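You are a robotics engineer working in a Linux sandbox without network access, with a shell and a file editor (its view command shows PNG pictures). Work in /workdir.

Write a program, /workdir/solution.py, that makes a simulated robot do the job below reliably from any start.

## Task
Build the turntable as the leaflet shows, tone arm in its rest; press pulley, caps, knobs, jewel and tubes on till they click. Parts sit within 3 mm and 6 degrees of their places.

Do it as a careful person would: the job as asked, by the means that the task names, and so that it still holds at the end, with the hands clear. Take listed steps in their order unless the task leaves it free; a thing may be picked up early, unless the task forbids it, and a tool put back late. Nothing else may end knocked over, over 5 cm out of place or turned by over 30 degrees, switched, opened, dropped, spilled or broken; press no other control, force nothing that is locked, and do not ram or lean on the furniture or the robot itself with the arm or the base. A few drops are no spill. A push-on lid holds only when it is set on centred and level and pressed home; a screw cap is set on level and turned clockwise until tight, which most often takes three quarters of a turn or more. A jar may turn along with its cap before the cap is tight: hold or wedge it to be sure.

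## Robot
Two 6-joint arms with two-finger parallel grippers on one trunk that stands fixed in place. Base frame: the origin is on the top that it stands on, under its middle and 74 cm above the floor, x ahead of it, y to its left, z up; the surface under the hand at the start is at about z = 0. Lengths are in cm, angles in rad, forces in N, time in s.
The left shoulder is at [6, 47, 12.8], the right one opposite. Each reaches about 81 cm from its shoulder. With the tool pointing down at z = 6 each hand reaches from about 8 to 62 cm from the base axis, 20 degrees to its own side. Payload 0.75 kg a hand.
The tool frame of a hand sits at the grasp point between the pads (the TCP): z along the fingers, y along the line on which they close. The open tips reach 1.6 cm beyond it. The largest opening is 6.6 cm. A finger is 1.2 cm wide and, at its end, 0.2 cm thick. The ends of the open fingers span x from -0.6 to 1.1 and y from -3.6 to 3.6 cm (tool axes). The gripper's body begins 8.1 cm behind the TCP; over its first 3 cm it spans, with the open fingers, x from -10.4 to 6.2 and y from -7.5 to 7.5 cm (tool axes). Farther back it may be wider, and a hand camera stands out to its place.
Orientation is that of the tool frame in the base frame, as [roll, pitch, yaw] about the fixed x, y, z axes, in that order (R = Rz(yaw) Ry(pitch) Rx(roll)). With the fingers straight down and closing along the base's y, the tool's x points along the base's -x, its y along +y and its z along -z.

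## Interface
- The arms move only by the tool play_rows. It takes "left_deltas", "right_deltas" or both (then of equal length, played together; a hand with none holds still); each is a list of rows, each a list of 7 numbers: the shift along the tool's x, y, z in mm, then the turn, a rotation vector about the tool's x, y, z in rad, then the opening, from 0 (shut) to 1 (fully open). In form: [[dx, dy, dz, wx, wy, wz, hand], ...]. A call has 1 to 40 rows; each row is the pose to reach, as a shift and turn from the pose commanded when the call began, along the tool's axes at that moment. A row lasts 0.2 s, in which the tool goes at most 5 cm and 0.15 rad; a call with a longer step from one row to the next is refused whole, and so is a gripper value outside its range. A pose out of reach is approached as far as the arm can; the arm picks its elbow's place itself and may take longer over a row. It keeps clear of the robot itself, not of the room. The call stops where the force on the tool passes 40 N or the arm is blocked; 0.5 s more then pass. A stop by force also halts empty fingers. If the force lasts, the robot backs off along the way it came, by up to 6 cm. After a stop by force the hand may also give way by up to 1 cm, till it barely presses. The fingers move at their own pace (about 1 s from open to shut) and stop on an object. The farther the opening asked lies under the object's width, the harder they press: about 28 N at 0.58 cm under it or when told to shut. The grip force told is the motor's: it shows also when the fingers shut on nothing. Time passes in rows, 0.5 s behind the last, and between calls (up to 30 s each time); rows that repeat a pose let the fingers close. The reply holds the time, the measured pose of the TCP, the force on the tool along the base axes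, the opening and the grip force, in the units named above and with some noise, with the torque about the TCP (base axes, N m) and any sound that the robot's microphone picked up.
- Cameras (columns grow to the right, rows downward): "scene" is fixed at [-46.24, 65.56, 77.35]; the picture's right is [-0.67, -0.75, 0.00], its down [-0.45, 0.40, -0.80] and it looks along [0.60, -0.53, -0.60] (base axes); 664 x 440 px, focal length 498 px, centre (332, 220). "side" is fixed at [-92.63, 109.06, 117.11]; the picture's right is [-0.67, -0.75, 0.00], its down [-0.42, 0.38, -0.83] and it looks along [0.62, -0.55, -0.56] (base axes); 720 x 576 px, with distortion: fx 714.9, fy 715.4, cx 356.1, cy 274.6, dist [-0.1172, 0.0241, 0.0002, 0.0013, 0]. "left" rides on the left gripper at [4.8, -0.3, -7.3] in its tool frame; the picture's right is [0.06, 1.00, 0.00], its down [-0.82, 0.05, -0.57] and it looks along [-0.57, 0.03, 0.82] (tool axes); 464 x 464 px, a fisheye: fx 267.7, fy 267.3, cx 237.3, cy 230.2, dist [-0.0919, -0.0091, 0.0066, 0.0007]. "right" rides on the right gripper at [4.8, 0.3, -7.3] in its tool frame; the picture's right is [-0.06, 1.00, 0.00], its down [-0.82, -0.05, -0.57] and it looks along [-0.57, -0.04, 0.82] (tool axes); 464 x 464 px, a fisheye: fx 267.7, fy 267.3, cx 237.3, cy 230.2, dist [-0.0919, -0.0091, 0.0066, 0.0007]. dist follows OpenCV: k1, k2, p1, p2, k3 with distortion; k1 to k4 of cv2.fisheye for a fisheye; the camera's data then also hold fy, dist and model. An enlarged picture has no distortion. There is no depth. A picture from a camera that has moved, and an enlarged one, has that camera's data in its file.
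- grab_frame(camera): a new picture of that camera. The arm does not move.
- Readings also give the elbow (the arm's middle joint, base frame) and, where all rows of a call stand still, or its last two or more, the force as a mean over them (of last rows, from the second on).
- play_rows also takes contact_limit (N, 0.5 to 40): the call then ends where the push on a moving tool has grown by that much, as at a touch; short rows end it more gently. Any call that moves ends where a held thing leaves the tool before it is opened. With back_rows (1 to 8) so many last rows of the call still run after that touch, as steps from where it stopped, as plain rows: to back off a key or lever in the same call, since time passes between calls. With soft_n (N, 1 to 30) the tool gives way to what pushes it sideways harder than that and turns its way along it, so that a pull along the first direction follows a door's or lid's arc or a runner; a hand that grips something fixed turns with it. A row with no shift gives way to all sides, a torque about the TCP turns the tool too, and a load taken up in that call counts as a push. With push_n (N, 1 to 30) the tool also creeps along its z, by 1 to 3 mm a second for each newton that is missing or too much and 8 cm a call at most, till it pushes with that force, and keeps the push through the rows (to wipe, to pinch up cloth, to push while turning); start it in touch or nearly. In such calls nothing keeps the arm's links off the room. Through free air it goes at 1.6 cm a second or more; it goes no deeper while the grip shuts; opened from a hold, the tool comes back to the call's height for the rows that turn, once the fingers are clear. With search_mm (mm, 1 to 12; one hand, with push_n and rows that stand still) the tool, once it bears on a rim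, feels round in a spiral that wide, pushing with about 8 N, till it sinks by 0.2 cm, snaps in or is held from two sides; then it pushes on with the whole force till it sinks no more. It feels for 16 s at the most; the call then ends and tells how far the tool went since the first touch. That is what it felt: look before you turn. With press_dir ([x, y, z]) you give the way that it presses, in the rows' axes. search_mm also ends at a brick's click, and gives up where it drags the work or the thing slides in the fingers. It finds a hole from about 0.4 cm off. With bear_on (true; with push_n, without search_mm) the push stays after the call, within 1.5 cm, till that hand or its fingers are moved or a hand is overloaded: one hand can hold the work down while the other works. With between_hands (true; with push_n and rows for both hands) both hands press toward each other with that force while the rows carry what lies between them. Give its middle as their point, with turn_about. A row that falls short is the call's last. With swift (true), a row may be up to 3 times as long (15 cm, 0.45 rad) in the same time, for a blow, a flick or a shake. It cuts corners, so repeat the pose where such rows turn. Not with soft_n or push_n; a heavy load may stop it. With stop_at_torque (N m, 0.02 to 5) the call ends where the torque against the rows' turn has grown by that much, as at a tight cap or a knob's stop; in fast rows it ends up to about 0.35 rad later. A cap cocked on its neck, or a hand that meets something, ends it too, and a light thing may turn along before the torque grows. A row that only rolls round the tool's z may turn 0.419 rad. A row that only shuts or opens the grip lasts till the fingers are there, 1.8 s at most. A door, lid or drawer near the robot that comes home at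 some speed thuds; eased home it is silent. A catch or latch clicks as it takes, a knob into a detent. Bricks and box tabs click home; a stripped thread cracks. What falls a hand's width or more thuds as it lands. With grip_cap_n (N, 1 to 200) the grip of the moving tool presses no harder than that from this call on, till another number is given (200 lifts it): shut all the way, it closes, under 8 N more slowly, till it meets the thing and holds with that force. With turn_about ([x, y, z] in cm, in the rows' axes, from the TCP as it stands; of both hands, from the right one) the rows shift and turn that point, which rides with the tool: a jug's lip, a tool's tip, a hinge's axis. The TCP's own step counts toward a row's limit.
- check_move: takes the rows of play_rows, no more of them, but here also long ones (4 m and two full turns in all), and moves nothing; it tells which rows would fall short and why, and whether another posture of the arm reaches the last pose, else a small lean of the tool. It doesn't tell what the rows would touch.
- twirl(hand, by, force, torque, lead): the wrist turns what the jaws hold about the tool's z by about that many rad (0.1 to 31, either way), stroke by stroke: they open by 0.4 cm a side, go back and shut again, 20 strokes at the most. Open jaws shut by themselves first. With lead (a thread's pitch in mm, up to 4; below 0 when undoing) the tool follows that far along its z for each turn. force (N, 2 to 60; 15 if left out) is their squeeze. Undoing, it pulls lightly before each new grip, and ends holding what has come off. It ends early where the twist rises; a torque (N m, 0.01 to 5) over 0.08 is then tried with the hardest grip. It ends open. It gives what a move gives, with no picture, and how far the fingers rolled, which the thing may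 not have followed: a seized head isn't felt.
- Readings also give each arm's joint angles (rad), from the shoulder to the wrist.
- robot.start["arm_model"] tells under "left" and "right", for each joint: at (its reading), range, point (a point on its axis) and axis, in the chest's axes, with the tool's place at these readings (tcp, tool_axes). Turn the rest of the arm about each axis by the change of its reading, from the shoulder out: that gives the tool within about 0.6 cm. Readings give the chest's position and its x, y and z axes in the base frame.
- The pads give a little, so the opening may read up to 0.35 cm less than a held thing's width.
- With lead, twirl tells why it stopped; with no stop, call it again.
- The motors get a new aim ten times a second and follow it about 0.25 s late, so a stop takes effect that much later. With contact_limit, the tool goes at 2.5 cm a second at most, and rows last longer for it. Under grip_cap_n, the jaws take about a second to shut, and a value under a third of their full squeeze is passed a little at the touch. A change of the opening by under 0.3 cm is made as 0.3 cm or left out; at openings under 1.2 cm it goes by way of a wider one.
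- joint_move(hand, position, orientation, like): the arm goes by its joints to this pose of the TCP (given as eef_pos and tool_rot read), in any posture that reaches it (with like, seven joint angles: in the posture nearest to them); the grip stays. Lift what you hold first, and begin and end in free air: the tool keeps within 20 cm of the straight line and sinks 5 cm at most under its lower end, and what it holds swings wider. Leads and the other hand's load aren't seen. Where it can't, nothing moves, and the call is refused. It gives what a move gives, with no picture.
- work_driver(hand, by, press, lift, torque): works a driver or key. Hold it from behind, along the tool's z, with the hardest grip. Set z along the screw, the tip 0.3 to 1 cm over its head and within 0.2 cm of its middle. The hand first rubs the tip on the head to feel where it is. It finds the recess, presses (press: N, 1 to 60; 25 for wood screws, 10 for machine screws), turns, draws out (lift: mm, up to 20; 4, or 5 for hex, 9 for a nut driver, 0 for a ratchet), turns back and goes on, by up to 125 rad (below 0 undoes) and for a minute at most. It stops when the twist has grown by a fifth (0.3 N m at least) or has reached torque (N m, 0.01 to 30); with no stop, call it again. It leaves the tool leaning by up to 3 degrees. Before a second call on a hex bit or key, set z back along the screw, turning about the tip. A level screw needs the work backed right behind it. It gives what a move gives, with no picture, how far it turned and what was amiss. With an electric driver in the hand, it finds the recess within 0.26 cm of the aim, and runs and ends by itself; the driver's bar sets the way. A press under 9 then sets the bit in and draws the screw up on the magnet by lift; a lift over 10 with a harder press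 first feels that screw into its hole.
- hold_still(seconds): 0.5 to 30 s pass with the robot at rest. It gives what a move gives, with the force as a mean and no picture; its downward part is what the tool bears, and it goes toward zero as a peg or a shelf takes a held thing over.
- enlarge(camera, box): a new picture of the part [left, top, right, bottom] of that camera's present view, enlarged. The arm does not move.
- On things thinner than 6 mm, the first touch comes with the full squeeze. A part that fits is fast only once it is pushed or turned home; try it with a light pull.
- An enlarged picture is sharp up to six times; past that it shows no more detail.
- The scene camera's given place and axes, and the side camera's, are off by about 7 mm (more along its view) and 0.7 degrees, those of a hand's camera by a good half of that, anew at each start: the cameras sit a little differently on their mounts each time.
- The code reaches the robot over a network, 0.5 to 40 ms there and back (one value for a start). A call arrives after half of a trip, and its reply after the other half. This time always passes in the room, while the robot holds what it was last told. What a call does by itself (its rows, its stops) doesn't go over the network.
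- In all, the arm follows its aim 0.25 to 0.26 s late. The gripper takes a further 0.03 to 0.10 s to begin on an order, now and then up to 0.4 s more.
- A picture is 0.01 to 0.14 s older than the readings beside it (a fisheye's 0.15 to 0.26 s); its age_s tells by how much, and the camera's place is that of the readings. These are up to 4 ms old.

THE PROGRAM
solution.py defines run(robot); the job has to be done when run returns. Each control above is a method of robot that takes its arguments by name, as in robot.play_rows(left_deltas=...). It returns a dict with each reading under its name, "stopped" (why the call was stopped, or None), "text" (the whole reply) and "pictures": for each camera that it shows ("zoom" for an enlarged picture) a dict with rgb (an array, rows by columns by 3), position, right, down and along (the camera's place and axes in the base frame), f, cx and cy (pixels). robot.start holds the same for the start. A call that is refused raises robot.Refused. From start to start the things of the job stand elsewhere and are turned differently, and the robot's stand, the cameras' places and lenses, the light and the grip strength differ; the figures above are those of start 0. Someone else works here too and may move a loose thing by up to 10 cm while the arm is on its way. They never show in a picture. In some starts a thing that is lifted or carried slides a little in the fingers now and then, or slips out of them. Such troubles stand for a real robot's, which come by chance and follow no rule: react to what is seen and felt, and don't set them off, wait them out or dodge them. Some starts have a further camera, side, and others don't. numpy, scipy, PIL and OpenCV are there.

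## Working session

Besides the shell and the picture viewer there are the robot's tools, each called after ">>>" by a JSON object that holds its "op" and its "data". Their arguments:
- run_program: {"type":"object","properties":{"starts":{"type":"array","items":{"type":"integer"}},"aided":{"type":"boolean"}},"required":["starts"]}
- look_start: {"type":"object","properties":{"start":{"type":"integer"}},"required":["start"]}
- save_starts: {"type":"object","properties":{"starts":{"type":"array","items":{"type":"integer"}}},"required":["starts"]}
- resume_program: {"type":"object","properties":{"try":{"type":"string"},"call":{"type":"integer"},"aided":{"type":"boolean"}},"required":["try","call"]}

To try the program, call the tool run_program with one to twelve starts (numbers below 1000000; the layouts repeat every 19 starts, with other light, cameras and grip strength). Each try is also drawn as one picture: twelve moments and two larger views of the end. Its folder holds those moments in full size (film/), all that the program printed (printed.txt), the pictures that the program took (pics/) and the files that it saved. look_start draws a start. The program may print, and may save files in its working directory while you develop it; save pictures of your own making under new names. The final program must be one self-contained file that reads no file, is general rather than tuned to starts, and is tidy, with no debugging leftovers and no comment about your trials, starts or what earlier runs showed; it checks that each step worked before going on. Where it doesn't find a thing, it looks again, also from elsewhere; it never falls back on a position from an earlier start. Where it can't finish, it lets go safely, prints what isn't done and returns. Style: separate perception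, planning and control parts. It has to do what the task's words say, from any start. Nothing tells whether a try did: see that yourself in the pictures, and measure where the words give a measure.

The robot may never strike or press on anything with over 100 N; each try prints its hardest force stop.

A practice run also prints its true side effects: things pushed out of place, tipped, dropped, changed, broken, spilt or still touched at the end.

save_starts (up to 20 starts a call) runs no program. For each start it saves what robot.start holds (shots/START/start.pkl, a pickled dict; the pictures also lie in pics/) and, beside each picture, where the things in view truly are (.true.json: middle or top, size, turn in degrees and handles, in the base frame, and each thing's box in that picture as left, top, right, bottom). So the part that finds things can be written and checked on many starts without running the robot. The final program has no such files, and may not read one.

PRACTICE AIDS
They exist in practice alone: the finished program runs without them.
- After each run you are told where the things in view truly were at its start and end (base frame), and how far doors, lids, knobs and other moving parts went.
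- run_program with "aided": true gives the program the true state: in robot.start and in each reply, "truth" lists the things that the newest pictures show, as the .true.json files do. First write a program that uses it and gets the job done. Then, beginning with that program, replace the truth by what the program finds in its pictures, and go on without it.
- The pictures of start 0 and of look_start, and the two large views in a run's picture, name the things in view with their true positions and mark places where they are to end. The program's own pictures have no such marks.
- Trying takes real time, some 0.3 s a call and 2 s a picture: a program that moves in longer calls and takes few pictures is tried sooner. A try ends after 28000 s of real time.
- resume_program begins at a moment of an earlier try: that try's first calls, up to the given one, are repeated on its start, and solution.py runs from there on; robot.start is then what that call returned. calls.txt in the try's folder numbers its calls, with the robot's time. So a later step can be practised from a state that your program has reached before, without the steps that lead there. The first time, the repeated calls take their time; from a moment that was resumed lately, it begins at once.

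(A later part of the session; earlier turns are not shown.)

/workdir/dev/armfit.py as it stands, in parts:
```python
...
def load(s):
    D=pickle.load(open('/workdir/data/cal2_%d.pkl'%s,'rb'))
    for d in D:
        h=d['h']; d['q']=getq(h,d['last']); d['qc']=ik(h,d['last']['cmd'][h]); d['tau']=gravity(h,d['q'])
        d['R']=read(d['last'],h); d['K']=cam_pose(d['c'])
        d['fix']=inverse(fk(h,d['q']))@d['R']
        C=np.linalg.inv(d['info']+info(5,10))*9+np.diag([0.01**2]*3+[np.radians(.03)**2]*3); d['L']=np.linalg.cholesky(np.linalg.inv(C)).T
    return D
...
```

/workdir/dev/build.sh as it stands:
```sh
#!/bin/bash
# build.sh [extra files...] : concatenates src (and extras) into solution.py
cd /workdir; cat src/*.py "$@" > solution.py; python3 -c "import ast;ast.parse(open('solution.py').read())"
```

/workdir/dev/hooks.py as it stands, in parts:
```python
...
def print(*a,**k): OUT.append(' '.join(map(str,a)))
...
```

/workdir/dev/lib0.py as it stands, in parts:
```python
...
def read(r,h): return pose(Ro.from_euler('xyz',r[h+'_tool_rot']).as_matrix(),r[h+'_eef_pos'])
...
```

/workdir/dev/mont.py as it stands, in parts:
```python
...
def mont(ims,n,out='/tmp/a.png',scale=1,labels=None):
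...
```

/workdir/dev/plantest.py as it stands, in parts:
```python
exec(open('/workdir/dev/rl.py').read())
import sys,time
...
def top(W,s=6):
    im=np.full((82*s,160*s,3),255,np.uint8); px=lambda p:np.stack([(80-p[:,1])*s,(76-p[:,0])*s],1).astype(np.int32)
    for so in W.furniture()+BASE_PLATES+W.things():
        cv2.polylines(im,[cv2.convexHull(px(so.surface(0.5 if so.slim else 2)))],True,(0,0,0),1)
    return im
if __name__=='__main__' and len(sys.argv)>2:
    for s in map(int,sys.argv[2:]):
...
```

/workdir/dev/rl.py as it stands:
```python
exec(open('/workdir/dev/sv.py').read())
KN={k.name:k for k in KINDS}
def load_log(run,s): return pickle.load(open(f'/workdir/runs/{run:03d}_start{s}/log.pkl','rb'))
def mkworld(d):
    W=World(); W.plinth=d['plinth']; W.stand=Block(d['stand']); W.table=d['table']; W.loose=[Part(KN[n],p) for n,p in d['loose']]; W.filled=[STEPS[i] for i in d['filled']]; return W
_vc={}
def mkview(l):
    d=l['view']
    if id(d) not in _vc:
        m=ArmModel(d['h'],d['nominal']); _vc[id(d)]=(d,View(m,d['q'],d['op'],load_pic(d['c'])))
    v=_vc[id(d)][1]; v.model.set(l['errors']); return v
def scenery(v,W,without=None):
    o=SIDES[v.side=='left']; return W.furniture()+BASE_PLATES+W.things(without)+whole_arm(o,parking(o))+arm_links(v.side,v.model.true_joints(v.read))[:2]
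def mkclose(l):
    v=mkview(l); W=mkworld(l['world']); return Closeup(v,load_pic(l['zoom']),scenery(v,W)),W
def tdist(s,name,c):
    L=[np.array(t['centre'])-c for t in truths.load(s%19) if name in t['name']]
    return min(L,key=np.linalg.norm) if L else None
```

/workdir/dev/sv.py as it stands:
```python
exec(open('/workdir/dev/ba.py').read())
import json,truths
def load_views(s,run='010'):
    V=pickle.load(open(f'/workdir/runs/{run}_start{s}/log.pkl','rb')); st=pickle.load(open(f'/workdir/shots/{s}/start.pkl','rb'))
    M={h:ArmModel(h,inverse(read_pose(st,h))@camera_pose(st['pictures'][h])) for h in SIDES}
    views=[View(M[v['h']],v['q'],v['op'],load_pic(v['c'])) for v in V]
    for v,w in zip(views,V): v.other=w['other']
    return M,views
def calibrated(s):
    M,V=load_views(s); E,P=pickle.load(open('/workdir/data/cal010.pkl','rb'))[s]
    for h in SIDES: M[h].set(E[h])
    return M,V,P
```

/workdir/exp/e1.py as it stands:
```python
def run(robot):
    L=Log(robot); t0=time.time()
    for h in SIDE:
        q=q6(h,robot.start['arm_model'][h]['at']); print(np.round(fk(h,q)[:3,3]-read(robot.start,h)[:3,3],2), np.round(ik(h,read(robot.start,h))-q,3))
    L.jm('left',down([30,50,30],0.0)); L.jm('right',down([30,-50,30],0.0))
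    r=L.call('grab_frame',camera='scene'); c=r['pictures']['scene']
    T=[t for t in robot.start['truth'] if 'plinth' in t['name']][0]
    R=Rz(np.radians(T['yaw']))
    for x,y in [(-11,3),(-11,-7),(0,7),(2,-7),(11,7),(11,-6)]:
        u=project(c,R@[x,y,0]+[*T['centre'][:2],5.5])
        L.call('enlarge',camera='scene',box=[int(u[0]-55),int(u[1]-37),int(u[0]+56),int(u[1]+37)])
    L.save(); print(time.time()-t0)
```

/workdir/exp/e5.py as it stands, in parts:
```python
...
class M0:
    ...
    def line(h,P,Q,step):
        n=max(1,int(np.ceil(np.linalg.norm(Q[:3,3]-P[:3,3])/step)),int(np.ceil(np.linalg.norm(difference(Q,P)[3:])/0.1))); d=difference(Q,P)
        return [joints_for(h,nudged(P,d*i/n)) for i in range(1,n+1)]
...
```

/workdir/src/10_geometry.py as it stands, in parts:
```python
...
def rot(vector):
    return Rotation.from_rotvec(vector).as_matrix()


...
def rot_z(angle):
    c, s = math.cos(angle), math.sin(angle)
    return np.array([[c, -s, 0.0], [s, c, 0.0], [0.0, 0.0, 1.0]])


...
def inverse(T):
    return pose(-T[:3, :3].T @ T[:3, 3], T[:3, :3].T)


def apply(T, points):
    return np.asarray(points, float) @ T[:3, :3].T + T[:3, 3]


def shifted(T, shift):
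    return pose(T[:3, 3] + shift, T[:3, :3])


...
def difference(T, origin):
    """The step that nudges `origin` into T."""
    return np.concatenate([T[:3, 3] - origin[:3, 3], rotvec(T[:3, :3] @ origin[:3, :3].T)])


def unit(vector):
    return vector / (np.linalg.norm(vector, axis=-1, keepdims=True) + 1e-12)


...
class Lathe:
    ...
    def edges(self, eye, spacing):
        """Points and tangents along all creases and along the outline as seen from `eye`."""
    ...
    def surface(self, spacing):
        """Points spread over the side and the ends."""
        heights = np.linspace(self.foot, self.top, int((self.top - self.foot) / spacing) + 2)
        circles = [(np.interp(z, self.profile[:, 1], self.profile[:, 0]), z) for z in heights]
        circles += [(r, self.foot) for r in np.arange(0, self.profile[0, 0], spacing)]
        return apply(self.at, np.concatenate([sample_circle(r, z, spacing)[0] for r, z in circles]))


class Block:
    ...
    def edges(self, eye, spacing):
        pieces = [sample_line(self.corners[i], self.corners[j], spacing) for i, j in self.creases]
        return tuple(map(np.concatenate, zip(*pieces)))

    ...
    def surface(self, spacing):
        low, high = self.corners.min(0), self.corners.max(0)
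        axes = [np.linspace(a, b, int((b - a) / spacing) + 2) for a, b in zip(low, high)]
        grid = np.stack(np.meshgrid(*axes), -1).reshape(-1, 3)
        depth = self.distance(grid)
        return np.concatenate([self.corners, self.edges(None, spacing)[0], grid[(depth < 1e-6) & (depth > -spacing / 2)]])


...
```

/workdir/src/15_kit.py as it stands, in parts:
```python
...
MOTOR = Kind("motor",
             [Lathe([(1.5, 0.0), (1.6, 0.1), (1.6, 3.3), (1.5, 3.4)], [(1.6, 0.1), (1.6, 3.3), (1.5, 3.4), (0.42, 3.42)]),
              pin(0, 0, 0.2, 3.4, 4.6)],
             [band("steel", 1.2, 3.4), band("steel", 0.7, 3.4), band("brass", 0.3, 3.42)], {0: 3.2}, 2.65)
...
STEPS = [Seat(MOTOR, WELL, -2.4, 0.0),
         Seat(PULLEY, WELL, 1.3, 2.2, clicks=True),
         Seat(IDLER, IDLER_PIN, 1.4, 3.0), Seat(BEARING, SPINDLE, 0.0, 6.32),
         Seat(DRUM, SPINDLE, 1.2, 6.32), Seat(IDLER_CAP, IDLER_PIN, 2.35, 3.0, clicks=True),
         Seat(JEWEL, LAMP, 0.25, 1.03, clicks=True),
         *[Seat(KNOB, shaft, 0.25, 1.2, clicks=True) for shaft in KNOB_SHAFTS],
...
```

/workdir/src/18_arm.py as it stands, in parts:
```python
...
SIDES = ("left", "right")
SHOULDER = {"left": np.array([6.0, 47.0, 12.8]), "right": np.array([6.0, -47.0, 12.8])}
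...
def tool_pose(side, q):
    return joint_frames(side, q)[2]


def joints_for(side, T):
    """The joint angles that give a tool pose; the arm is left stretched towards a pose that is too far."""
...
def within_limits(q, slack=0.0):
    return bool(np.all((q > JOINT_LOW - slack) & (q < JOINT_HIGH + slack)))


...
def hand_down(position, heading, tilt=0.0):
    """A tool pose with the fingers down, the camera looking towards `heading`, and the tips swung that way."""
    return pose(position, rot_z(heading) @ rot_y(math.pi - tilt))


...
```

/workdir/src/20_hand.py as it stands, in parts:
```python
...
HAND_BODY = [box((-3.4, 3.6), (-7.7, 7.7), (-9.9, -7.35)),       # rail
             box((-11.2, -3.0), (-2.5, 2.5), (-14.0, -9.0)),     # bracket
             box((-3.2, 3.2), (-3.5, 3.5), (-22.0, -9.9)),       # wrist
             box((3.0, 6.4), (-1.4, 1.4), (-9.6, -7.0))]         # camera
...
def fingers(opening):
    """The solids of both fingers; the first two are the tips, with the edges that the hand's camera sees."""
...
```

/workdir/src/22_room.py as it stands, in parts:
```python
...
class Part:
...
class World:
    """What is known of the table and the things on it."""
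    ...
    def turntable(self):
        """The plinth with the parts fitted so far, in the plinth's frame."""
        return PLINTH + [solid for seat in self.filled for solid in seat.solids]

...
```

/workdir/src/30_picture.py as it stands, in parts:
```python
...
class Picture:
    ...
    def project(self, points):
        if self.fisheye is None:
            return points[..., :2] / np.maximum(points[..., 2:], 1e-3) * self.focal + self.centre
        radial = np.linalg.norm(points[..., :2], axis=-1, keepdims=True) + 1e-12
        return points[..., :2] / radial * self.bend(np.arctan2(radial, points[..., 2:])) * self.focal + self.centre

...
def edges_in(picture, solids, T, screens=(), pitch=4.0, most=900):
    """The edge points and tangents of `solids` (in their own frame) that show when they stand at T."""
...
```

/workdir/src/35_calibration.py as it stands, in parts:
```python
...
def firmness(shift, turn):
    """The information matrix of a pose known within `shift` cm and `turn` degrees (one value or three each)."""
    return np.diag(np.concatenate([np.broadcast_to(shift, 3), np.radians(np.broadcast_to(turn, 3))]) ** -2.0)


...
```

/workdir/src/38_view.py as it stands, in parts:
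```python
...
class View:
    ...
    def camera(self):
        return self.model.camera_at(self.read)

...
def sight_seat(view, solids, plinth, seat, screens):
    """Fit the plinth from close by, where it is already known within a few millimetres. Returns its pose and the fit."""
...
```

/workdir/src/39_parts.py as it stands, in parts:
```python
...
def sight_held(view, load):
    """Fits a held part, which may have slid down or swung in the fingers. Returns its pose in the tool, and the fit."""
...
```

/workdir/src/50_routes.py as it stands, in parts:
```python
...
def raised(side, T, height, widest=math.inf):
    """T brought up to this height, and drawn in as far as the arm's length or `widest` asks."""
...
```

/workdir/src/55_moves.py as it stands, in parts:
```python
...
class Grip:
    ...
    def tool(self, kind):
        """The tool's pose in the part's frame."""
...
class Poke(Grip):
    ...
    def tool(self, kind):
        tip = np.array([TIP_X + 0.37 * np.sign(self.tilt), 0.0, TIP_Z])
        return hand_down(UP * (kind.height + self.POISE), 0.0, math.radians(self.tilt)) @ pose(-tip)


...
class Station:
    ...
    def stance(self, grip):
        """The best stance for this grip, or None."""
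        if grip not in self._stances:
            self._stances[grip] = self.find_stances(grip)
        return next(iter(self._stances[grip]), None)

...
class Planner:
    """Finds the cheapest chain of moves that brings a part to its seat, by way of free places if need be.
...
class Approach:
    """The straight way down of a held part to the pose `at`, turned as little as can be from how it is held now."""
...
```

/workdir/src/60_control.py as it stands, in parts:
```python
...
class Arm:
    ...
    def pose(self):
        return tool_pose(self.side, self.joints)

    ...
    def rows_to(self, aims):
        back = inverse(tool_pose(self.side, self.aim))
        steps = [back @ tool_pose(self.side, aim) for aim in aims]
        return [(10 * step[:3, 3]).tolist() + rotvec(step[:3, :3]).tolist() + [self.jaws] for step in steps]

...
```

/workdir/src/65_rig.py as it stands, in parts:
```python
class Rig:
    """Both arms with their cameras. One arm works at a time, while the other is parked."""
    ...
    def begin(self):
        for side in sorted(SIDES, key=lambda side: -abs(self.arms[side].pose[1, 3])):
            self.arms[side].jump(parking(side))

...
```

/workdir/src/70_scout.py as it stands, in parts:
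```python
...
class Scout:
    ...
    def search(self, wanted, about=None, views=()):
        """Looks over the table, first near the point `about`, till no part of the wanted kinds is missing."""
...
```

```bash
cd /workdir && grep -B4 -A9 -m1 "0.9, 1.0, 1.27" runs/015_start6/dev.txt | cut -c1-220; grep -B4 -A7 -m1 "1.08, 1.08" runs/015_start0/dev.txt | cut -c1-220; cat > dev/aim.py <<'E'
exec(open('/workdir/dev/rl.py').read())
def aimview(l,crop=110,s=2):
    v=mkview(l); W=mkworld(l['world']); seat=STEPS[l['step']]; load=Part(KN[l['load'][0]],l['load'][1])
    held,f=sight_held(v,load); load.pose=held
    screens=[v.hand,(load.solids,inverse(v.model.camera))]
    P,fit=sight_seat(v,W.turntable(),W.plinth,seat,screens)
    way=Approach(P@seat.pose,load,v.camera@inverse(v.model.camera)); 
    print(l['n'],'held',round(f.support,2),held[:3,3].round(2),'seat',round(fit.support,2),fit.count,((P@seat.pose)[:3,3]-(W.plinth@seat.pose)[:3,3]).round(2),np.degrees(difference(P,W.plinth)[3:]).round(1),'tool',way.tool(0)[:3,3].round(2),'sd',np.sqrt(np.diag(np.linalg.inv(fit.information+firmness(20,40))))[:3].round(3))
    im=cv2.resize(v.picture.rgb[...,::-1].astype(np.uint8),None,fx=s,fy=s,interpolation=cv2.INTER_CUBIC)
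    for so,T,sc,col in((W.turntable(),inverse(v.camera)@P,screens,(255,255,0)),(load.kind.solids,inverse(v.model.camera)@held,[v.hand],(255,0,255))):
        for u in v.picture.project(apply(T,edges_in(v.picture,so,T,sc,pitch=3,most=3000)[0])):
            x,y=np.round((u+.5)*s-.5).astype(int); im[y,x]=col
    return im
if __name__=='__main__' and len(sys.argv)>3:
    ims=[aimview(l) for l in load_log(int(sys.argv[1]),int(sys.argv[2])) if l['what']=='look' and l['step']==int(sys.argv[3]) and l['phase']=='insert']
    mont([ims[0],ims[-1]][:len(ims)],2,scale=.75)
E
python3 dev/aim.py 15 0 10; for k in 7 8 9; do python3 dev/aim.py 15 6 $k; cp /tmp/a.png /tmp/k$k.png; done
```

```text
7 knob call 285
 move right 0 20 seat [47.73, -10.38, 0.85] cost 1.63 cpu 2
 hover 0.7 [47.74, -10.4, 0.94]
 held 0.41 [-0.06, -0.03, -0.02] [-0.0, -0.0, 0.0]
 down [0.04, 0.1, 1.82] [0.9, 1.0, 1.27, 0.63, 0.66, 1.32, 1.28, 0.86, 0.67, 0.69, 0.68, 0.63, 0.69, 0.84, 0.88, 0.8] [-1.17, -0.32]
 held 0.43 [-0.02, -0.0, -0.03] [0.0, -1.0, -0.0]
 down [-0.01, -0.06, 1.4] [0.88, 0.94, 1.04, 0.92] [0.44, -0.47]
 held 0.46 [-0.03, -0.0, -0.02] [0.0, -1.0, -0.0]
 down [-0.02, -0.01, 1.36] [0.82, 1.06, 0.77, 0.98, 1.11, 1.13, 0.94] [-1.18, -0.25]
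 held 0.43 [-0.03, -0.01, -0.03] [0.0, -0.0, -0.0]
 down [-0.15, -0.17, 1.45] [0.28] [-0.06, 0.16]
 press -2,-7,0 (-6,16,28)  4,20,1 (-6,15,13)  4,19,6 (-8,12,12)  0,-1,3 (-8,11,12)  1,8,8 (-6,26,87)  
 after 0.62 [0.0, 0.0, 0.13] [0.0, -0.0, 0.0]
 poke Poke(side='left', spin=0, tilt=0)
10 capacitor call 561
 move right 0 12 seat [47.23, -2.39, 1.89] cost 1.18 cpu 0
 hover 0.77 [47.49, -2.6, 1.84]
 held 0.57 [-0.01, 0.02, 0.07] [-0.0, -0.0, 0.0]
 down [-0.0, -0.07, 1.47] [1.08, 1.08, 1.19, 1.15] [0.77, -0.61]
 held 0.51 [-0.13, 0.01, 0.04] [-0.0, -2.0, 0.0]
 down [0.02, -0.03, 1.36] [0.66, 0.39, 0.99, 1.23, 1.08] [0.75, -0.23]
 held 0.53 [-0.09, 0.0, -0.0] [0.0, -1.0, -0.0]
 down [-0.02, -0.13, 0.14] [] [-0.02, -0.13]
 press 0,-1,-1 (-2,-13,14)  0,16,1 (2,-14,10)  0,0,0 (1,-12,69)  
 after 0.59 [-0.0, -0.0, 0.08] [0.0, -0.0, -0.0]
11 tube call 602
574 held 0.57 [0.84 0.02 3.61] seat 0.56 516 [-0.01  0.05  0.07] [0.  0.1 0.1] tool [ 9.81 14.03  8.37] sd [0.011 0.021 0.03 ]
583 held 0.51 [0.71 0.03 3.65] seat 0.55 537 [-0.02  0.02  0.09] [-0.   0.2  0.2] tool [ 9.79 14.02  8.4 ] sd [0.011 0.021 0.031]
592 held 0.53 [0.62 0.03 3.65] seat 0.56 538 [0.   0.03 0.09] [0.1 0.2 0.1] tool [ 9.82 14.    8.38] sd [0.011 0.02  0.027]
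295 held 0.41 [ 0.61 -0.03  2.06] seat 0.49 587 [-0.02 -0.1   0.06] [-0.1 -0.   0.1] tool [19.4  16.27  7.03] sd [0.012 0.022 0.039]
319 held 0.43 [ 0.58 -0.03  2.03] seat 0.5 605 [-0.02 -0.1   0.06] [-0.1 -0.   0.1] tool [19.4  16.28  6.99] sd [0.012 0.02  0.04 ]
330 held 0.46 [ 0.56 -0.03  2.01] seat 0.49 453 [ 0.01 -0.08 -0.02] [-0.1 -0.1  0. ] tool [19.43 16.31  6.9 ] sd [0.012 0.026 0.041]
343 held 0.43 [ 0.53 -0.04  1.98] seat 0.48 472 [-0.   -0.13 -0.05] [-0.1 -0.   0.1] tool [19.41 16.25  6.83] sd [0.012 0.029 0.044]
380 held 0.52 [ 0.29 -0.02  2.07] seat 0.59 537 [-0.03 -0.19 -0.02] [ 0.  -0.1 -0. ] tool [ 24.19 -12.11   6.88] sd [0.017 0.022 0.035]
397 held 0.49 [ 0.28 -0.03  2.14] seat 0.57 555 [-0.02 -0.24 -0.02] [-0.  -0.   0.1] tool [ 19.71 -12.15   6.95] sd [0.017 0.027 0.047]
```

```bash
cd /workdir && cat > dev/calls.py <<'E'
exec(open('/workdir/dev/rl.py').read())
np.set_printoptions(precision=2,suppress=True,linewidth=200)
run,s,a,b=map(int,sys.argv[1:5]); C=pickle.load(open(f'/workdir/runs/{run:03d}_start{s}/calls.pkl','rb')); L=load_log(run,s)
E={l['view']['h']:l['errors'] for l in L if 'view' in l}
for i,c in enumerate(C,1):
    if a<=i<=b and 'read' in c and c['aim'] is not None and (len(sys.argv)<6 or c['side']==sys.argv[5]):
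        T=tool_pose(c['side'],c['read']+E[c['side']][:6]); aim=c.get('aim2',c['aim'])
        print(i,c['side'][0],(c['phase'] or '')[:7].ljust(7),'lag',np.degrees(aim-c['read']),'q',np.degrees(c['read']).round(1),'p',T[:3,3],'F',np.round(c['F']).astype(int),c['op'],c['heard'] or '','STOP' if c['stopped'] else '')
E
python3 - <<'E'
import pickle,collections,re
C=pickle.load(open('/workdir/runs/015_start6/calls.pkl','rb'))
H=collections.Counter(re.sub(r'[\d.]+','#',c.get('head','')) for s in (0,1,3,4,6,7,8) for c in pickle.load(open(f'/workdir/runs/015_start{s}/calls.pkl','rb')))
for k,v in H.most_common(20): print(v,repr(k[:260]))
E
python3 dev/calls.py 15 6 292 302; python3 dev/calls.py 15 6 329 336;  python3 dev/calls.py 15 6 342 353
```

```text
6806 ''
292 r pick    lag [-0.06 -0.44 -0.41 -0.46  0.07  0.15] q [41.1 34.4 82.2  1.4 43.5 -4.7] p [ 47.72 -10.53   2.25] F [1 1 3] 2.18  
293 r pick    lag [-0.06 -0.44 -0.41 -0.46  0.07  0.15] q [41.1 34.4 82.2  1.4 43.5 -4.7] p [ 47.72 -10.53   2.25] F [2 1 3] 2.18  
294 r insert  lag [-37.89 -20.64  51.18   3.32 -31.01  -9.27] q [78.9 54.6 30.6 -2.4 74.6  4.7] p [19.46 16.22  9.41] F [ -2 -13   0] 2.18  
296 r insert  lag [ 0.1  -0.84 -2.12  0.07  1.28  0.1 ] q [78.9 54.6 32.2 -2.4 72.8  4.7] p [19.48 16.31  8.58] F [-1 -2  2] 2.18  
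297 r insert  lag [ 0.13 -0.92  0.07  0.03 -0.5   0.12] q [78.9 55.2 31.2 -2.4 73.7  4.7] p [19.48 16.3   8.46] F [ -4 -17  -3] 2.18  
298 r insert  lag [ 0.08 -0.61 -0.25  0.15 -0.84 -0.01] q [78.9 55.1 30.7 -2.3 74.2  4.9] p [19.42 16.27  8.81] F [ 0 -2 -4] 2.18  
299 r insert  lag [ 0.12 -2.71  0.69  0.07 -0.85  0.12] q [78.9 55.3 30.3 -2.2 74.3  4.7] p [19.43 16.36  8.85] F [ 1  9 -1] 2.18  
300 r insert  lag [ 0.12 -2.76  1.01  0.13 -1.21  0.12] q [78.9 55.3 30.3 -2.2 74.3  4.7] p [19.43 16.36  8.85] F [ 0  5 -2] 2.18  
301 r slide_d lag [ 0.09 -1.72 -2.76 -0.21  1.72  0.11] q [78.9 54.1 34.4 -1.9 71.   4.7] p [19.28 16.34  7.93] F [ 0  1 -1] 2.18  
302 r slide_d lag [ 0.57 -1.73 -0.61  0.51 -0.96 -0.21] q [78.5 53.8 34.6 -2.6 71.5  5.1] p [19.99 15.96  8.03] F [-1 -6 -1] 2.18  
329 r insert  lag [-0.4  -1.13 -0.27  0.19 -0.09  0.23] q [78.8 55.  31.1 -2.2 74.3  4.7] p [19.5  16.12  8.61] F [ -2 -15  -2] 2.18  
331 r insert  lag [ 0.22 -4.09  5.27  0.08 -4.18 -0.34] q [78.8 57.7 26.5 -2.1 77.3  4.6] p [19.48 16.23  8.22] F [ -2 -16  -2] 2.18  
332 r insert  lag [ 0.24 -0.44 -1.3   0.25  0.12 -0.34] q [78.8 57.7 26.5 -2.1 77.3  4.6] p [19.48 16.23  8.22] F [ -2 -15  -1] 2.18  
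333 r insert  lag [ 0.19 -1.13  0.14  0.26 -0.79 -0.39] q [78.9 58.5 24.8 -2.1 78.3  4.7] p [19.41 16.31  8.26] F [ -2 -15  -2] 2.18  
334 r slide_d lag [ 0.22  0.31 -3.92  0.2   2.65 -0.35] q [78.9 57.1 28.6 -2.  75.   4.6] p [19.42 16.47  7.72] F [ 3 17  2] 2.18  
335 r slide_d lag [ 0.69 -2.06  0.07  0.43 -1.25 -0.82] q [78.4 56.8 28.7 -2.2 75.5  5.1] p [19.98 16.14  7.95] F [-1 -3  0] 2.18  
336 r slide_d lag [ 0.81 -1.53 -0.51  0.43 -0.37  0.05] q [77.9 56.9 28.9 -2.6 75.7  5.2] p [20.67 15.86  7.67] F [ 5 12  5] 2.18  
342 r insert  lag [ 1.03  0.7  -3.93  0.18  2.71  1.02] q [78.8 54.6 31.9 -2.  73.8  4.2] p [19.47 16.11  8.66] F [ -4 -15  -2] 2.18  
344 r insert  lag [-0.08 -3.82  4.71 -0.47 -3.58 -0.13] q [78.7 57.4 27.1 -1.7 76.7  4.2] p [19.45 16.3   8.25] F [ -4 -16  -2] 2.18  
345 r insert  lag [-0.16 -1.34  0.14  0.07 -0.66 -0.05] q [78.7 58.8 24.4 -1.7 78.3  4.1] p [19.52 16.36  8.11] F [0 3 2] 2.18  
346 r insert  lag [-0.2  -0.93 -0.11 -0.03 -0.07 -0.15] q [78.7 58.7 24.3 -2.  78.1  4.2] p [19.58 16.45  8.28] F [ 3 16  0] 2.18  
347 r insert  lag [-0.21 -2.89  0.73 -0.06 -0.79 -0.17] q [78.7 58.4 24.9 -2.  77.7  4.2] p [19.58 16.46  8.36] F [ 3 16 -1] 2.18  
348 r insert  lag [-0.2  -1.95 -1.26  0.02 -0.47 -0.12] q [78.7 57.2 27.2 -1.6 77.3  4.2] p [19.39 16.09  8.28] F [ 3 19  0] 2.18  
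349 r slide_d lag [-0.22 -2.19 -3.2   0.09  3.31 -0.16] q [78.7 57.4 29.2 -1.6 74.5  4.2] p [19.47 16.39  7.11] F [-3 -7  1] 2.18  
350 r press_h lag [-0.27 -0.4  -1.05 -0.19  0.47 -0.11] q [78.7 57.3 29.6 -1.7 74.2  4.2] p [19.47 16.39  6.96] F [ 5 20  2] 2.18  
351 r press_h lag [-0.28 -1.16 -0.99 -0.14  1.29  0.32] q [78.7 56.9 30.6 -1.7 73.6  4.2] p [19.45 16.35  6.95] F [ 4 19  6] 2.18  
352 r press_h lag [-0.27 -0.82  0.88 -0.07  0.86  0.26] q [78.7 57.3 29.7 -1.7 74.3  4.3] p [19.45 16.35  6.95] F [ 0 -1  4] 2.18  
353 r press_h lag [-0.25 -0.15  2.75 -0.05  0.53  0.28] q [78.7 57.3 28.3 -1.6 75.1  4.3] p [19.47 16.48  7.7 ] F [1 9 8] 2.18  
```

```bash
cd /workdir && grep -A3 "^0 motor" runs/013_start5/printed.txt | cut -c1-200; sed -n 58,62p runs/015_start5/calls.txt | cut -c1-400; cat > /tmp/t.py <<'E'
exec(open('/workdir/dev/plantest.py').read())
for run in (13,15):
    W=mkworld([l for l in load_log(run,5) if l['what']=='step'][0]['world']); p=[p for p in W.loose if p.kind is MOTOR][0]; print(p.centre,W.plinth[:2,3])
    P=Planner(W,p,lambda s,T:True,collections.Counter())
    for g in P.grips:
        if P.start.stance(g): print(g.side,g.tilt,[(round(s.gap,2),round(s.cost,2),np.degrees(joints_for(g.side,s.tool)).round().astype(int).tolist()) for s in P.start._stances[g][:2]],len(P.start._stances[g]))
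a=top(W,4)
W=mkworld([l for l in load_log(15,7) if l['what']=='step'][0]['world']); b=top(W,4)
mont([a,b],2)
E
python3 /tmp/t.py; grep -A1 -E "^[0-9]+ " runs/015_start7/dev.txt | grep -E "call|move" | paste - - | cut -c1-120
```

```text
0 motor call 78
 move right 0 -12 relay [20.14, -43.32, 0.67] cost 2.94 cpu 11
 hover 0.81 [20.12, -43.41, 0.65]
 held 0.58 [-0.01, -0.01, -0.05] [0.0, 0.0, 0.0]
58 132.8 s check_move
59 132.8 s check_move
60 132.9 s check_move
61 132.9 s check_move
62 132.9 s check_move
[ 8.559 34.838  2.32 ] [31.494 -4.968]
left 12 [(np.float64(0.33), np.float64(0.7), [-67, -27, 155, -8, 62, 148])] 1
left -12 [(1.0, 0.1, [-77, -22, 152, -1, 62, -2]), (1.0, 0.1, [-81, -23, 152, 2, 62, 7])] 6
left 20 [(np.float64(0.89), np.float64(0.43), [-61, -20, 152, -11, 66, 155]), (np.float64(0.51), np.float64(0.57), [-98, -21, 153, 13, 65, -150])] 3
left -20 [(1.0, 0.24, [-77, -15, 148, -1, 67, -2]), (1.0, 0.24, [-83, -15, 148, 3, 67, 6])] 6
left 30 [(np.float64(0.91), np.float64(0.73), [-50, -13, 150, -18, 70, 155]), (1.0, 0.77, [-104, -12, 149, 16, 70, -158])] 4
left -30 [(1.0, 0.55, [-77, -6, 143, -1, 73, -1]), (1.0, 0.55, [-84, -6, 143, 3, 73, 4])] 6
[ 8.602 34.818  2.319] [31.551 -4.966]
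left 20 [(np.float64(0.89), np.float64(0.43), [-61, -20, 151, -11, 66, 155]), (np.float64(0.44), np.float64(0.74), [-93, -19, 151, 10, 66, -158])] 2
left -20 [(1.0, 0.24, [-77, -15, 148, -1, 67, -1]), (1.0, 0.24, [-83, -15, 148, 3, 67, 6])] 6
left 30 [(np.float64(0.95), np.float64(0.73), [-50, -13, 150, -18, 70, 155]), (1.0, 0.77, [-104, -12, 149, 16, 70, -158])] 4
left -30 [(1.0, 0.55, [-77, -6, 143, -1, 73, -1]), (1.0, 0.55, [-84, -6, 143, 3, 73, 5])] 6
0 motor call 67	 move left 0 0 seat [20.83, 49.15, 2.29] cost 1.17 cpu 3
1 motor pulley call 111	 move left 0 0 seat [9.58, 12.47, 0.65] cost 1.13 cpu 1
2 idler wheel call 140	 move left 0 0 seat [12.26, 26.2, 0.5] cost 1.17 cpu 0
3 thrust bearing call 156	 move left 0 0 seat [18.32, 40.45, 0.61] cost 1.21 cpu 1
4 drive drum call 176	 move left 0 0 seat [10.61, 18.53, 1.24] cost 1.0 cpu 0
5 idler cap call 194	 move right 0 0 relay [42.96, -30.58, 0.52] cost 2.95 cpu 11
6 lamp jewel call 689	 move right 0 0 seat [15.58, -16.4, 0.7] cost 1.37 cpu 2
7 knob call 709	 move right 0 12 relay [43.7, -14.43, 0.84] cost 2.41 cpu 21
8 knob call 1126	 move right 0 0 seat [33.02, -19.23, 0.83] cost 1.02 cpu 1
9 knob call 1155	 move right 0 0 seat [19.94, -44.24, 0.82] cost 1.1 cpu 0
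10 capacitor call 1175	 move right 0 20 seat [55.45, -27.32, 1.88] cost 1.51 cpu 1
11 tube call 1190	 move right 0 50 seat [33.29, -46.68, 1.1] cost 3.56 cpu 12
12 tube call 1209	 move right 0 -42 seat [51.34, -18.28, 1.09] cost 3.59 cpu 15
13 tube call 1226	 move right 0 90 relay [16.72, 5.48, 1.06] cost 4.63 cpu 14
14 platter call 1260	 move left 0 0 seat [40.31, 44.15, 1.81] cost 1.01 cpu 0
15 spindle cap call 1281	 move left 0 20 seat [10.35, -17.8, 0.63] cost 1.97 cpu 2
16 arm rest call 1300	 move right 0 0 seat [17.71, -2.81, 2.91] cost 1.01 cpu 1
17 arm pillar call 1322	 move right 0 12 seat [24.15, -15.27, 2.92] cost 1.18 cpu 1
18 tone arm call 1341	
```

View /tmp/a.png

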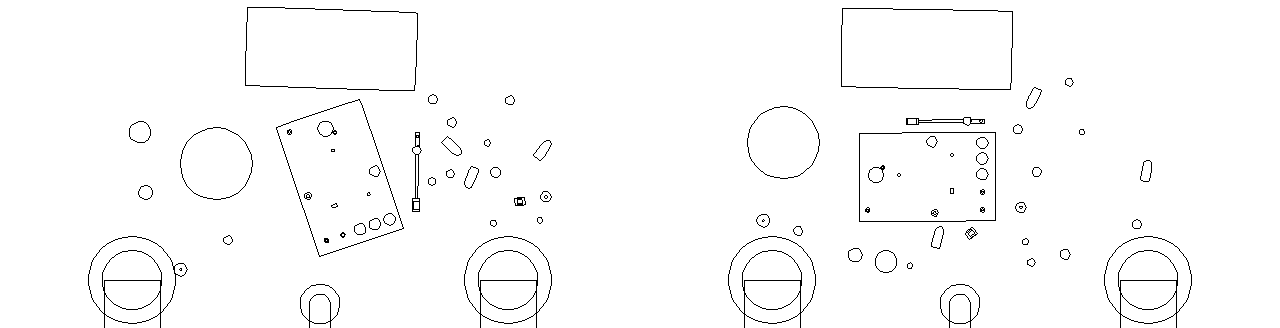

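```bash
cd /workdir && cat > exp/e10.py <<'E'
import pickle
def run(robot):
    world=World(); rig=Rig(robot,world); rig.begin(); rng=np.random.default_rng(0); D=[]
    def ask(side,tool):
        arm=rig.arms[side]; q=joints_for(side,tool)
        out=tool[:2,3]-SHOULDER[side][:2]; 
        far=shifted(tool,[*(unit(out)*max(0,26-np.linalg.norm(out))),8.0]) if np.linalg.norm(out)<30 else raised(side,shifted(tool,[12,0,0]),tool[2,3]+4)
        qf=joints_for(side,far)
        if not within_limits(qf) or not within_limits(q,0.1): return
        rows=arm.rows_to([*np.linspace(arm.aim,qf,4)[1:],q])
        try: t=robot.check_move(**{f'{side}_deltas':rows})['text']
        except robot.Refused as e: t='REF '+str(e)
        D.append(dict(side=side,q=q,qf=qf,text=t))
    while len(D)<900:
        side=SIDES[rng.integers(2)]; b=rng.uniform(-1.9,1.9); r=rng.uniform(9,21)
        p=SHOULDER[side]*[1,1,0]+[r*math.cos(b),r*math.sin(b),rng.uniform(1.2,7)]
        t=rng.uniform(0,1)**1.5*1.0
        R=rot(rot_z(rng.uniform(0,6.3))@[t,0,0])@hand_down(p,b+rng.choice([0,1])*rng.uniform(-3,3))[:3,:3]
        ask(side,pose(p,R))
    while len(D)<1700:
        side=SIDES[rng.integers(2)]; p=np.array([rng.uniform(0,22),rng.uniform(-20,20),rng.uniform(1.2,12)])
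        if np.hypot(*p[:2])<6: continue
        t=rng.uniform(0,1)**1.5*1.0
        R=rot(rot_z(rng.uniform(0,6.3))@[t,0,0])@hand_down(p,rng.uniform(-3.2,3.2))[:3,:3]
        ask(side,pose(p,R))
    pickle.dump(D,open('cm.pkl','wb')); print(D[0]['text'][:300])
E
dev/build.sh exp/e10.py
```

```text
(no output)
```

>>> {"op": "run_program", "data": {"starts": [5]}}

```text
start 5: the program ran to its end; ended at 15 s after 1702 calls; force stops 0; side effects: none; picture: runs/016_start5/film.png
truly, at the start (base frame, cm): turntable plinth middle [31.7, -4.7, 5.5], turned -160.0 degrees; motor middle [8.3, 34.5, 2.3], turned -125.0 degrees; idler wheel middle [27.0, 43.7, 0.5], turned -177.0 degrees; thrust bearing middle [15.7, 22.9, 0.6], turned -32.0 degrees; drive drum middle [42.2, 45.4, 1.3], turned 101.0 degrees; platter middle [34.7, 26.2, 1.9], turned -82.0 degrees; counterweight middle [33.5, -43.6, 0.7], turned -118.0 degrees; arm rest middle [26.4, -49.7, 2.9], turned 9.0 degrees; arm pillar middle [27.7, -56.2, 2.9], turned -79.0 degrees; capacitor middle [33.0, -32.3, 1.9], turned 84.0 degrees; tone arm middle [33.5, -23.8, 1.6], turned -90.0 degrees; motor pulley middle [20.8, -43.2, 0.7], turned -142.0 degrees; idler cap middle [21.8, -54.8, 0.6], turned -118.0 degrees; spindle cap middle [31.3, -27.7, 0.7], turned -153.0 degrees; lamp jewel middle [40.8, -41.5, 0.7], turned 120.0 degrees; plain knob middle [45.7, -32.6, 0.9], turned -56.0 degrees
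truly, at the end (base frame, cm): turntable plinth middle [31.7, -4.7, 5.5], turned -160.0 degrees; motor middle [8.3, 34.5, 2.3], turned -125.0 degrees; idler wheel middle [27.0, 43.7, 0.5], turned -177.0 degrees; thrust bearing middle [15.7, 22.9, 0.6], turned -32.0 degrees; drive drum middle [42.2, 45.4, 1.3], turned 101.0 degrees; platter middle [34.7, 26.2, 1.9], turned -82.0 degrees; counterweight middle [33.5, -43.6, 0.7], turned -118.0 degrees; arm rest middle [26.4, -49.7, 2.9], turned 9.0 degrees; arm pillar middle [27.7, -56.2, 2.9], turned -79.0 degrees; capacitor middle [33.0, -32.3, 1.9], turned 84.0 degrees; tone arm middle [33.5, -23.8, 1.6], turned -90.0 degrees; motor pulley middle [20.8, -43.2, 0.7], turned -142.0 degrees; idler cap middle [21.8, -54.8, 0.6], turned -118.0 degrees; spindle cap middle [31.3, -27.7, 0.7], turned -153.0 degrees; lamp jewel middle [40.8, -41.5, 0.7], turned 120.0 degrees; plain knob middle [45.7, -32.6, 0.9], turned -56.0 degrees
right hand would fall short: row 4 (row 4: the arm would meet the robot's body; short by 6.2 cm and 0.0 rad; no clear posture reaches the last pose from here)
```

```bash
cd /workdir && cat > /tmp/t.py <<'E'
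exec(open('/workdir/dev/rl.py').read())
import re
D=pickle.load(open('runs/016_start5/cm.pkl','rb'))
for part in (D[:900],D[900:]):
    H=collections.Counter(re.sub(r'(?<!row )(?<!rows )\b\d+\.?\d*','#',d['text']).replace('right ','').replace('left ','')[:150] for d in part)
    for k,v in H.most_common(7): print(v,k)
    print()
print(json.dumps(pickle.load(open('shots/5/start.pkl','rb'))['arm_model']['left'])[:1200])
E
python3 /tmp/t.py
```

```text
434 every row is in reach
276 hand would fall short: row 4 (row 4: the arm would meet the robot's body; short by # cm and # rad; no clear posture reaches the last pose from here)
134 hand would fall short: row 4 (row 4: the arm would meet the robot's body; short by # cm and # rad; no clear posture reaches the last pose from here; i
40 hand would fall short: row 3, # (row 3: joint # at its end (# is at the shoulder); short by # cm and # rad; no clear posture reaches the last pose fro
12 hand would fall short: row 3, # (row 3: joint # at its end (# is at the shoulder); short by # cm and # rad; another posture of the arm reaches the las
2 hand would fall short: row 2, #, # (row 2: joint # at its end (# is at the shoulder); short by # cm and # rad; no clear posture reaches the last pose 
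2 hand would fall short: row 2, #, # (row 2: joint # at its end (# is at the shoulder); short by # cm and # rad; another posture of the arm reaches the 

595 every row is in reach
92 hand would fall short: row 3, # (row 3: joint # at its end (# is at the shoulder); short by # cm and # rad; another posture of the arm reaches the las
61 hand would fall short: row 4 (row 4: the arm would meet the robot's body; short by # cm and # rad; no clear posture reaches the last pose from here; i
21 hand would fall short: row 4 (row 4: the arm would meet the robot's body; short by # cm and # rad; no clear posture reaches the last pose from here)
16 hand would fall short: row 3, # (row 3: joint # at its end (# is at the shoulder); short by # cm and # rad; no clear posture reaches the last pose fro
7 hand would fall short: row 3, # (row 3: the arm is stretched; short by # cm and # rad; another posture of the arm reaches the last pose)
4 hand would fall short: row 4 (row 4: the arm would meet the robot's body; short by # cm and # rad; another posture of the arm reaches the last pose)

{"at": [0.00419, -0.06528, 0.0, 1.58493, -0.00122, 1.6441, 0.00506], "range": [[-3.05433, 3.05433], [-1.81514, 1.22173], [0.0, 0.0], [0.03491, 3.10669], [-3.05433, 3.05433], [-1.8326, 2.19911], [-3.05433, 3.05433]], "point": [[6.0, 47.0, -4.8], [6.0, 47.0, 0.0], [6.0, 47.0, 0.0], [9.99, 46.98, 30.33], [29.96, 46.9, 31.35], [39.95, 46.86, 31.86], [39.71, 46.87, 21.39]], "axis": [[0.0, 0.0, -1.0], [0.0041, 1.0, 0.0], [0.0, 0.0, 0.0], [0.0041, 1.0, 0.0], [-0.9987, 0.0041, -0.051], [0.004, 1.0, 0.0013], [0.0223, -0.0014, 0.9998]], "slides": [false, false, false, false, false, false, false], "tcp": [39.51, 46.89, 11.89], "tool_axes": [[-0.9998, -0.0019, 0.0215], [-0.0019, 1.0, 0.0014], [-0.0215, 0.0014, -0.9998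]]}
```

```bash
cd /workdir && cat > dev/cm.py <<'E'
exec(open('/workdir/dev/rl.py').read())
import re
D=pickle.load(open('/workdir/runs/016_start5/cm.pkl','rb'))
for i,d in enumerate(D):
    t=d['text']; d['ok']='every row' in t; d['hit']='short: row 4 (row 4: the arm would meet' in t; d['T']=tool_pose(d['side'],d['q']); d['mast']=i>=900
    if d['hit']:
        d['short']=float(re.search(r'short by ([\d.]+) cm',t)[1]); F=tool_pose(d['side'],d['qf']); u=unit(F[:3,3]-d['T'][:3,3]); d['B']=shifted(d['T'],u*d['short'])
D=[d for d in D if d['ok'] or d['hit']]
E
cat > /tmp/t.py <<'E'
exec(open('/workdir/dev/cm.py').read())
B=[d for d in D if not d['mast']]
names=['tip','fbase','rail','bracket','wrist','cam']; F=fingers(6.6)
parts=[np.concatenate([s.surface(.7) for s in F[:2]]),np.concatenate([s.surface(.7) for s in F[2:]])]+[s.surface(.7) for s in HAND_BODY]
im=np.full((600,1200,3),255,np.uint8)
# points of OK poses in (r,z) about the base axis: free region
for d in B:
    if d['ok']:
        for k,P in enumerate(parts):
            p=apply(d['T'],P)-SHOULDER[d['side']]*[1,1,0]; r=np.hypot(p[:,0],p[:,1]); m=(r<19.9)&(p[:,2]<29.9)&(p[:,2]>0)
            im[(599-p[m,2]*20).astype(int),(r[m]*10+200*k).astype(int)]=(0,140,0)
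for k in range(6):
    for r in range(0,20,5): cv2.line(im,(200*k+10*r,0),(200*k+10*r,599),(0,0,0) if r==0 else (200,200,200),1)
    cv2.putText(im,names[k],(200*k+5,15),0,.5,(0,0,255))
for z in range(0,30,5): cv2.line(im,(0,599-20*z),(1199,599-20*z),(200,200,200),1)
cv2.imwrite('/tmp/a.png',im)
q2=np.degrees([d['q'][2] for d in B]); ok=np.array([d['ok'] for d in B]); print(np.sort(q2[ok])[-10:])
E
python3 /tmp/t.py
```

```text
[160.552 160.84  160.863 161.242 162.697 162.762 164.156 164.956 165.238 166.41 ]
```

View /tmp/a.png

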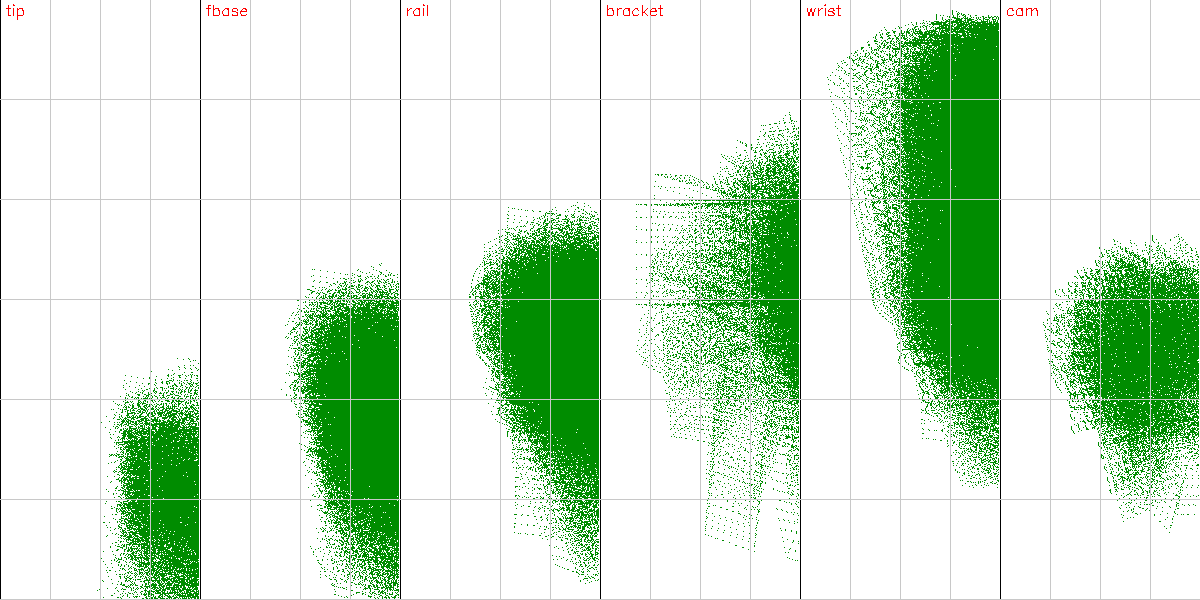

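```bash
cd /workdir && cat > /tmp/t.py <<'E'
exec(open('/workdir/dev/cm.py').read())
im=np.full((700,1400,3),255,np.uint8)
for k,mast in enumerate((False,True)):
  for d in D:
    if d['mast']!=mast: continue
    c=np.zeros(3) if mast else SHOULDER[d['side']]*[1,1,0]
    T=d['T'] if d['ok'] else d['B']; p=apply(T,np.array([[0,0,0],[0,0,-20.]])*1)-c; P=np.linspace(p[0],p[1],21); r=np.hypot(P[:,0],P[:,1])
    pts=np.stack([700*k+r*20,699-P[:,2]*20],1).astype(np.int32)
    if d['ok']: cv2.polylines(im,[pts],False,(120,220,120),1)
  for d in D:
    if d['mast']!=mast or d['ok']: continue
    c=np.zeros(3) if mast else SHOULDER[d['side']]*[1,1,0]
    T=d['B']; p=apply(T,np.array([[0,0,0],[0,0,-20.]])*1)-c; P=np.linspace(p[0],p[1],21); r=np.hypot(P[:,0],P[:,1])
    pts=np.stack([700*k+r*20,699-P[:,2]*20],1).astype(np.int32)
    if len(str(d['short'])) and hash(d['short'])%3==0 or mast: cv2.polylines(im,[pts],False,(0,0,200),1)
  for r in range(0,35,5): cv2.line(im,(700*k+20*r,0),(700*k+20*r,699),(150,150,150),1); cv2.line(im,(0,699-20*r),(1399,699-20*r),(150,150,150),1)
cv2.imwrite('/tmp/a.png',im)
E
python3 /tmp/t.py
```

```text
(no output)
```

View /tmp/a.png

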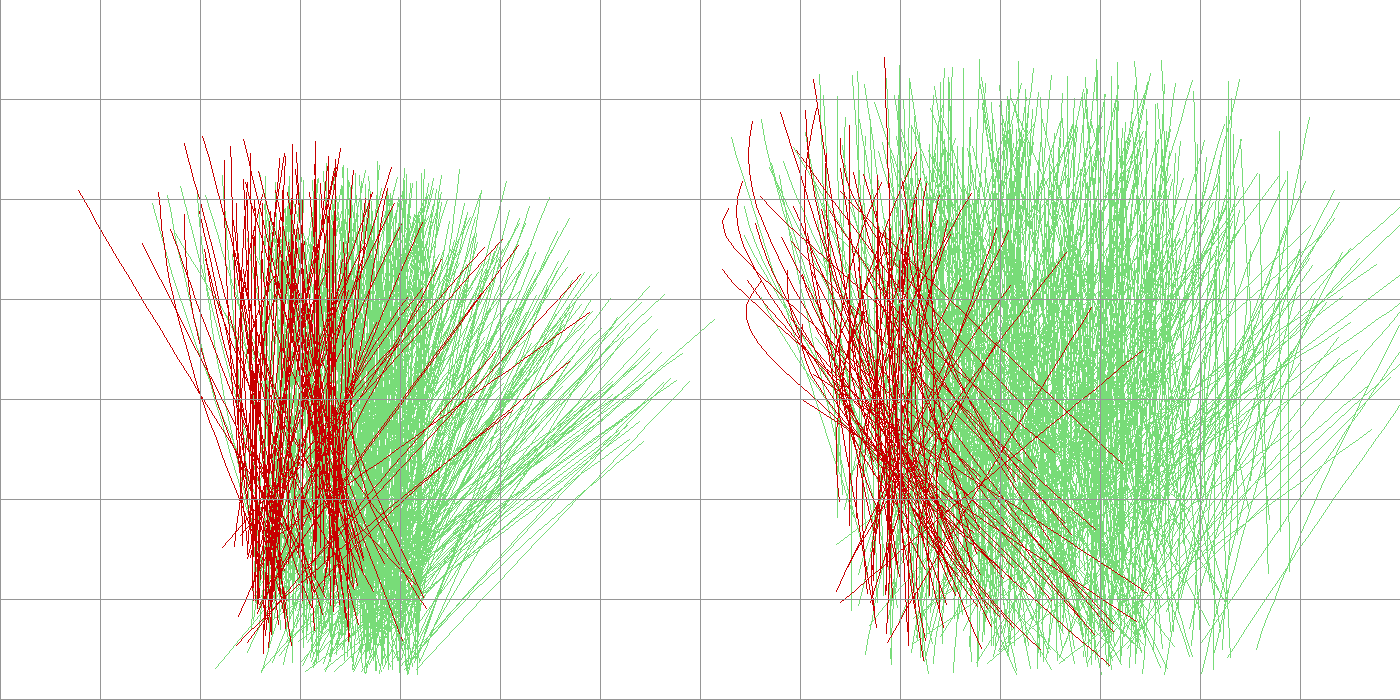

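```bash
cd /workdir && cat > /tmp/t.py <<'E'
exec(open('/workdir/dev/cm.py').read())
from scipy.optimize import minimize
F=fingers(6.6); P=np.concatenate([s.corners for s in F]+[s.edges(None,1.0)[0] for s in [HAND_BODY[0],HAND_BODY[2]]]+[s.edges(None,1.5)[0] for s in F])
for mast in (False,True):
    B=[d for d in D if d['mast']==mast]; ok=np.array([d['ok'] for d in B])
    c=lambda d: np.zeros(3) if mast else SHOULDER[d['side']]*[1,1,0]
    X=np.array([apply(d['T'],P)-c(d) for d in B]); r=np.hypot(X[...,0],X[...,1]); z=X[...,2]
    zs=np.array([0,3,6,9,12,15,18,24.])
    def g(R): return (r-np.interp(z,zs,R)).min(1)
    def loss(R): return np.logaddexp(0,-np.where(ok,1,-1)*g(R)/0.15).sum()+0.3*(np.diff(R)**2).sum()
    res=minimize(loss,np.linspace(11,5,8) if not mast else np.linspace(6,2,8),method='Powell'); G=g(res.x)
    print(res.x.round(1),'wrong',((G>0)!=ok).sum(),'of',len(ok),'ok lowest',np.sort(G[ok])[:8].round(1),'hit highest',np.sort(G[~ok])[-12:].round(1))
    for i in np.argsort(-G*~ok)[:6]:
        d=B[i]; print('  ',d['side'],(d['T'][:3,3]-c(d)).round(1),np.degrees(d['q']).round(),d['short'],G[i].round(1))
E
python3 /tmp/t.py
```

```text
[ 9.4 10.8 12.   9.6  7.3  8.2  8.6  4.5] wrong 45 of 844 ok lowest [-2.4 -2.  -1.4 -1.  -0.9 -0.9 -0.4 -0.4] hit highest [0.4 0.6 0.6 0.8 0.8 0.8 0.9 0.9 1.2 1.3 1.8 2.9]
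   left [  5.5 -17.8   4.9] [-23.  -3. 154. -50.  69.  86.] 0.6 2.9
   right [14.  10.6  2.2] [ 29. -28. 161.  12.  35. -17.] 1.1 1.8
   left [-4.7 16.8  2.3] [136. -22. 161. -39.  45.  48.] 1.7 1.3
   left [16.6 -7.9  3.3] [-53. -26. 162.  39.  42. -56.] 0.9 1.2
   left [-0.7 17.6  3.3] [ 91. -36. 164.   1.  31.  -2.] 1.2 0.9
   right [19.1 -0.8  1.7] [-22. -24. 163.  40.  31. -53.] 1.6 0.9
[5.1 5.3 4.8 3.  2.6 1.3 0.6 1.6] wrong 35 of 681 ok lowest [-1.5 -1.4 -1.4 -1.3 -1.2 -1.2 -1.  -0.9] hit highest [1.1 1.3 1.6 1.6 2.  2.1 2.3 3.8 3.9 4.2 4.3 4.8]
   right [12.  -9.8 10.8] [101.  10. 112. -45.  70. -19.] 0.4 4.8
   left [ 4.8 17.9  7.4] [-85.  24.  99. -10. 101.  40.] 0.8 4.3
   right [  1.1 -11.5   4.5] [104.  15. 109. -13.  65.   6.] 6.4 4.2
   right [ 12.3 -12.2   1.9] [101.  23. 113. -44.  70.  -2.] 4.6 3.9
   left [ 7.1  6.5 11.9] [-89.  13.  95.   1.  74.  62.] 0.4 3.8
   left [4.8 7.  3.6] [-91.  18. 104.  -1.  59.  30.] 2.5 2.3
```

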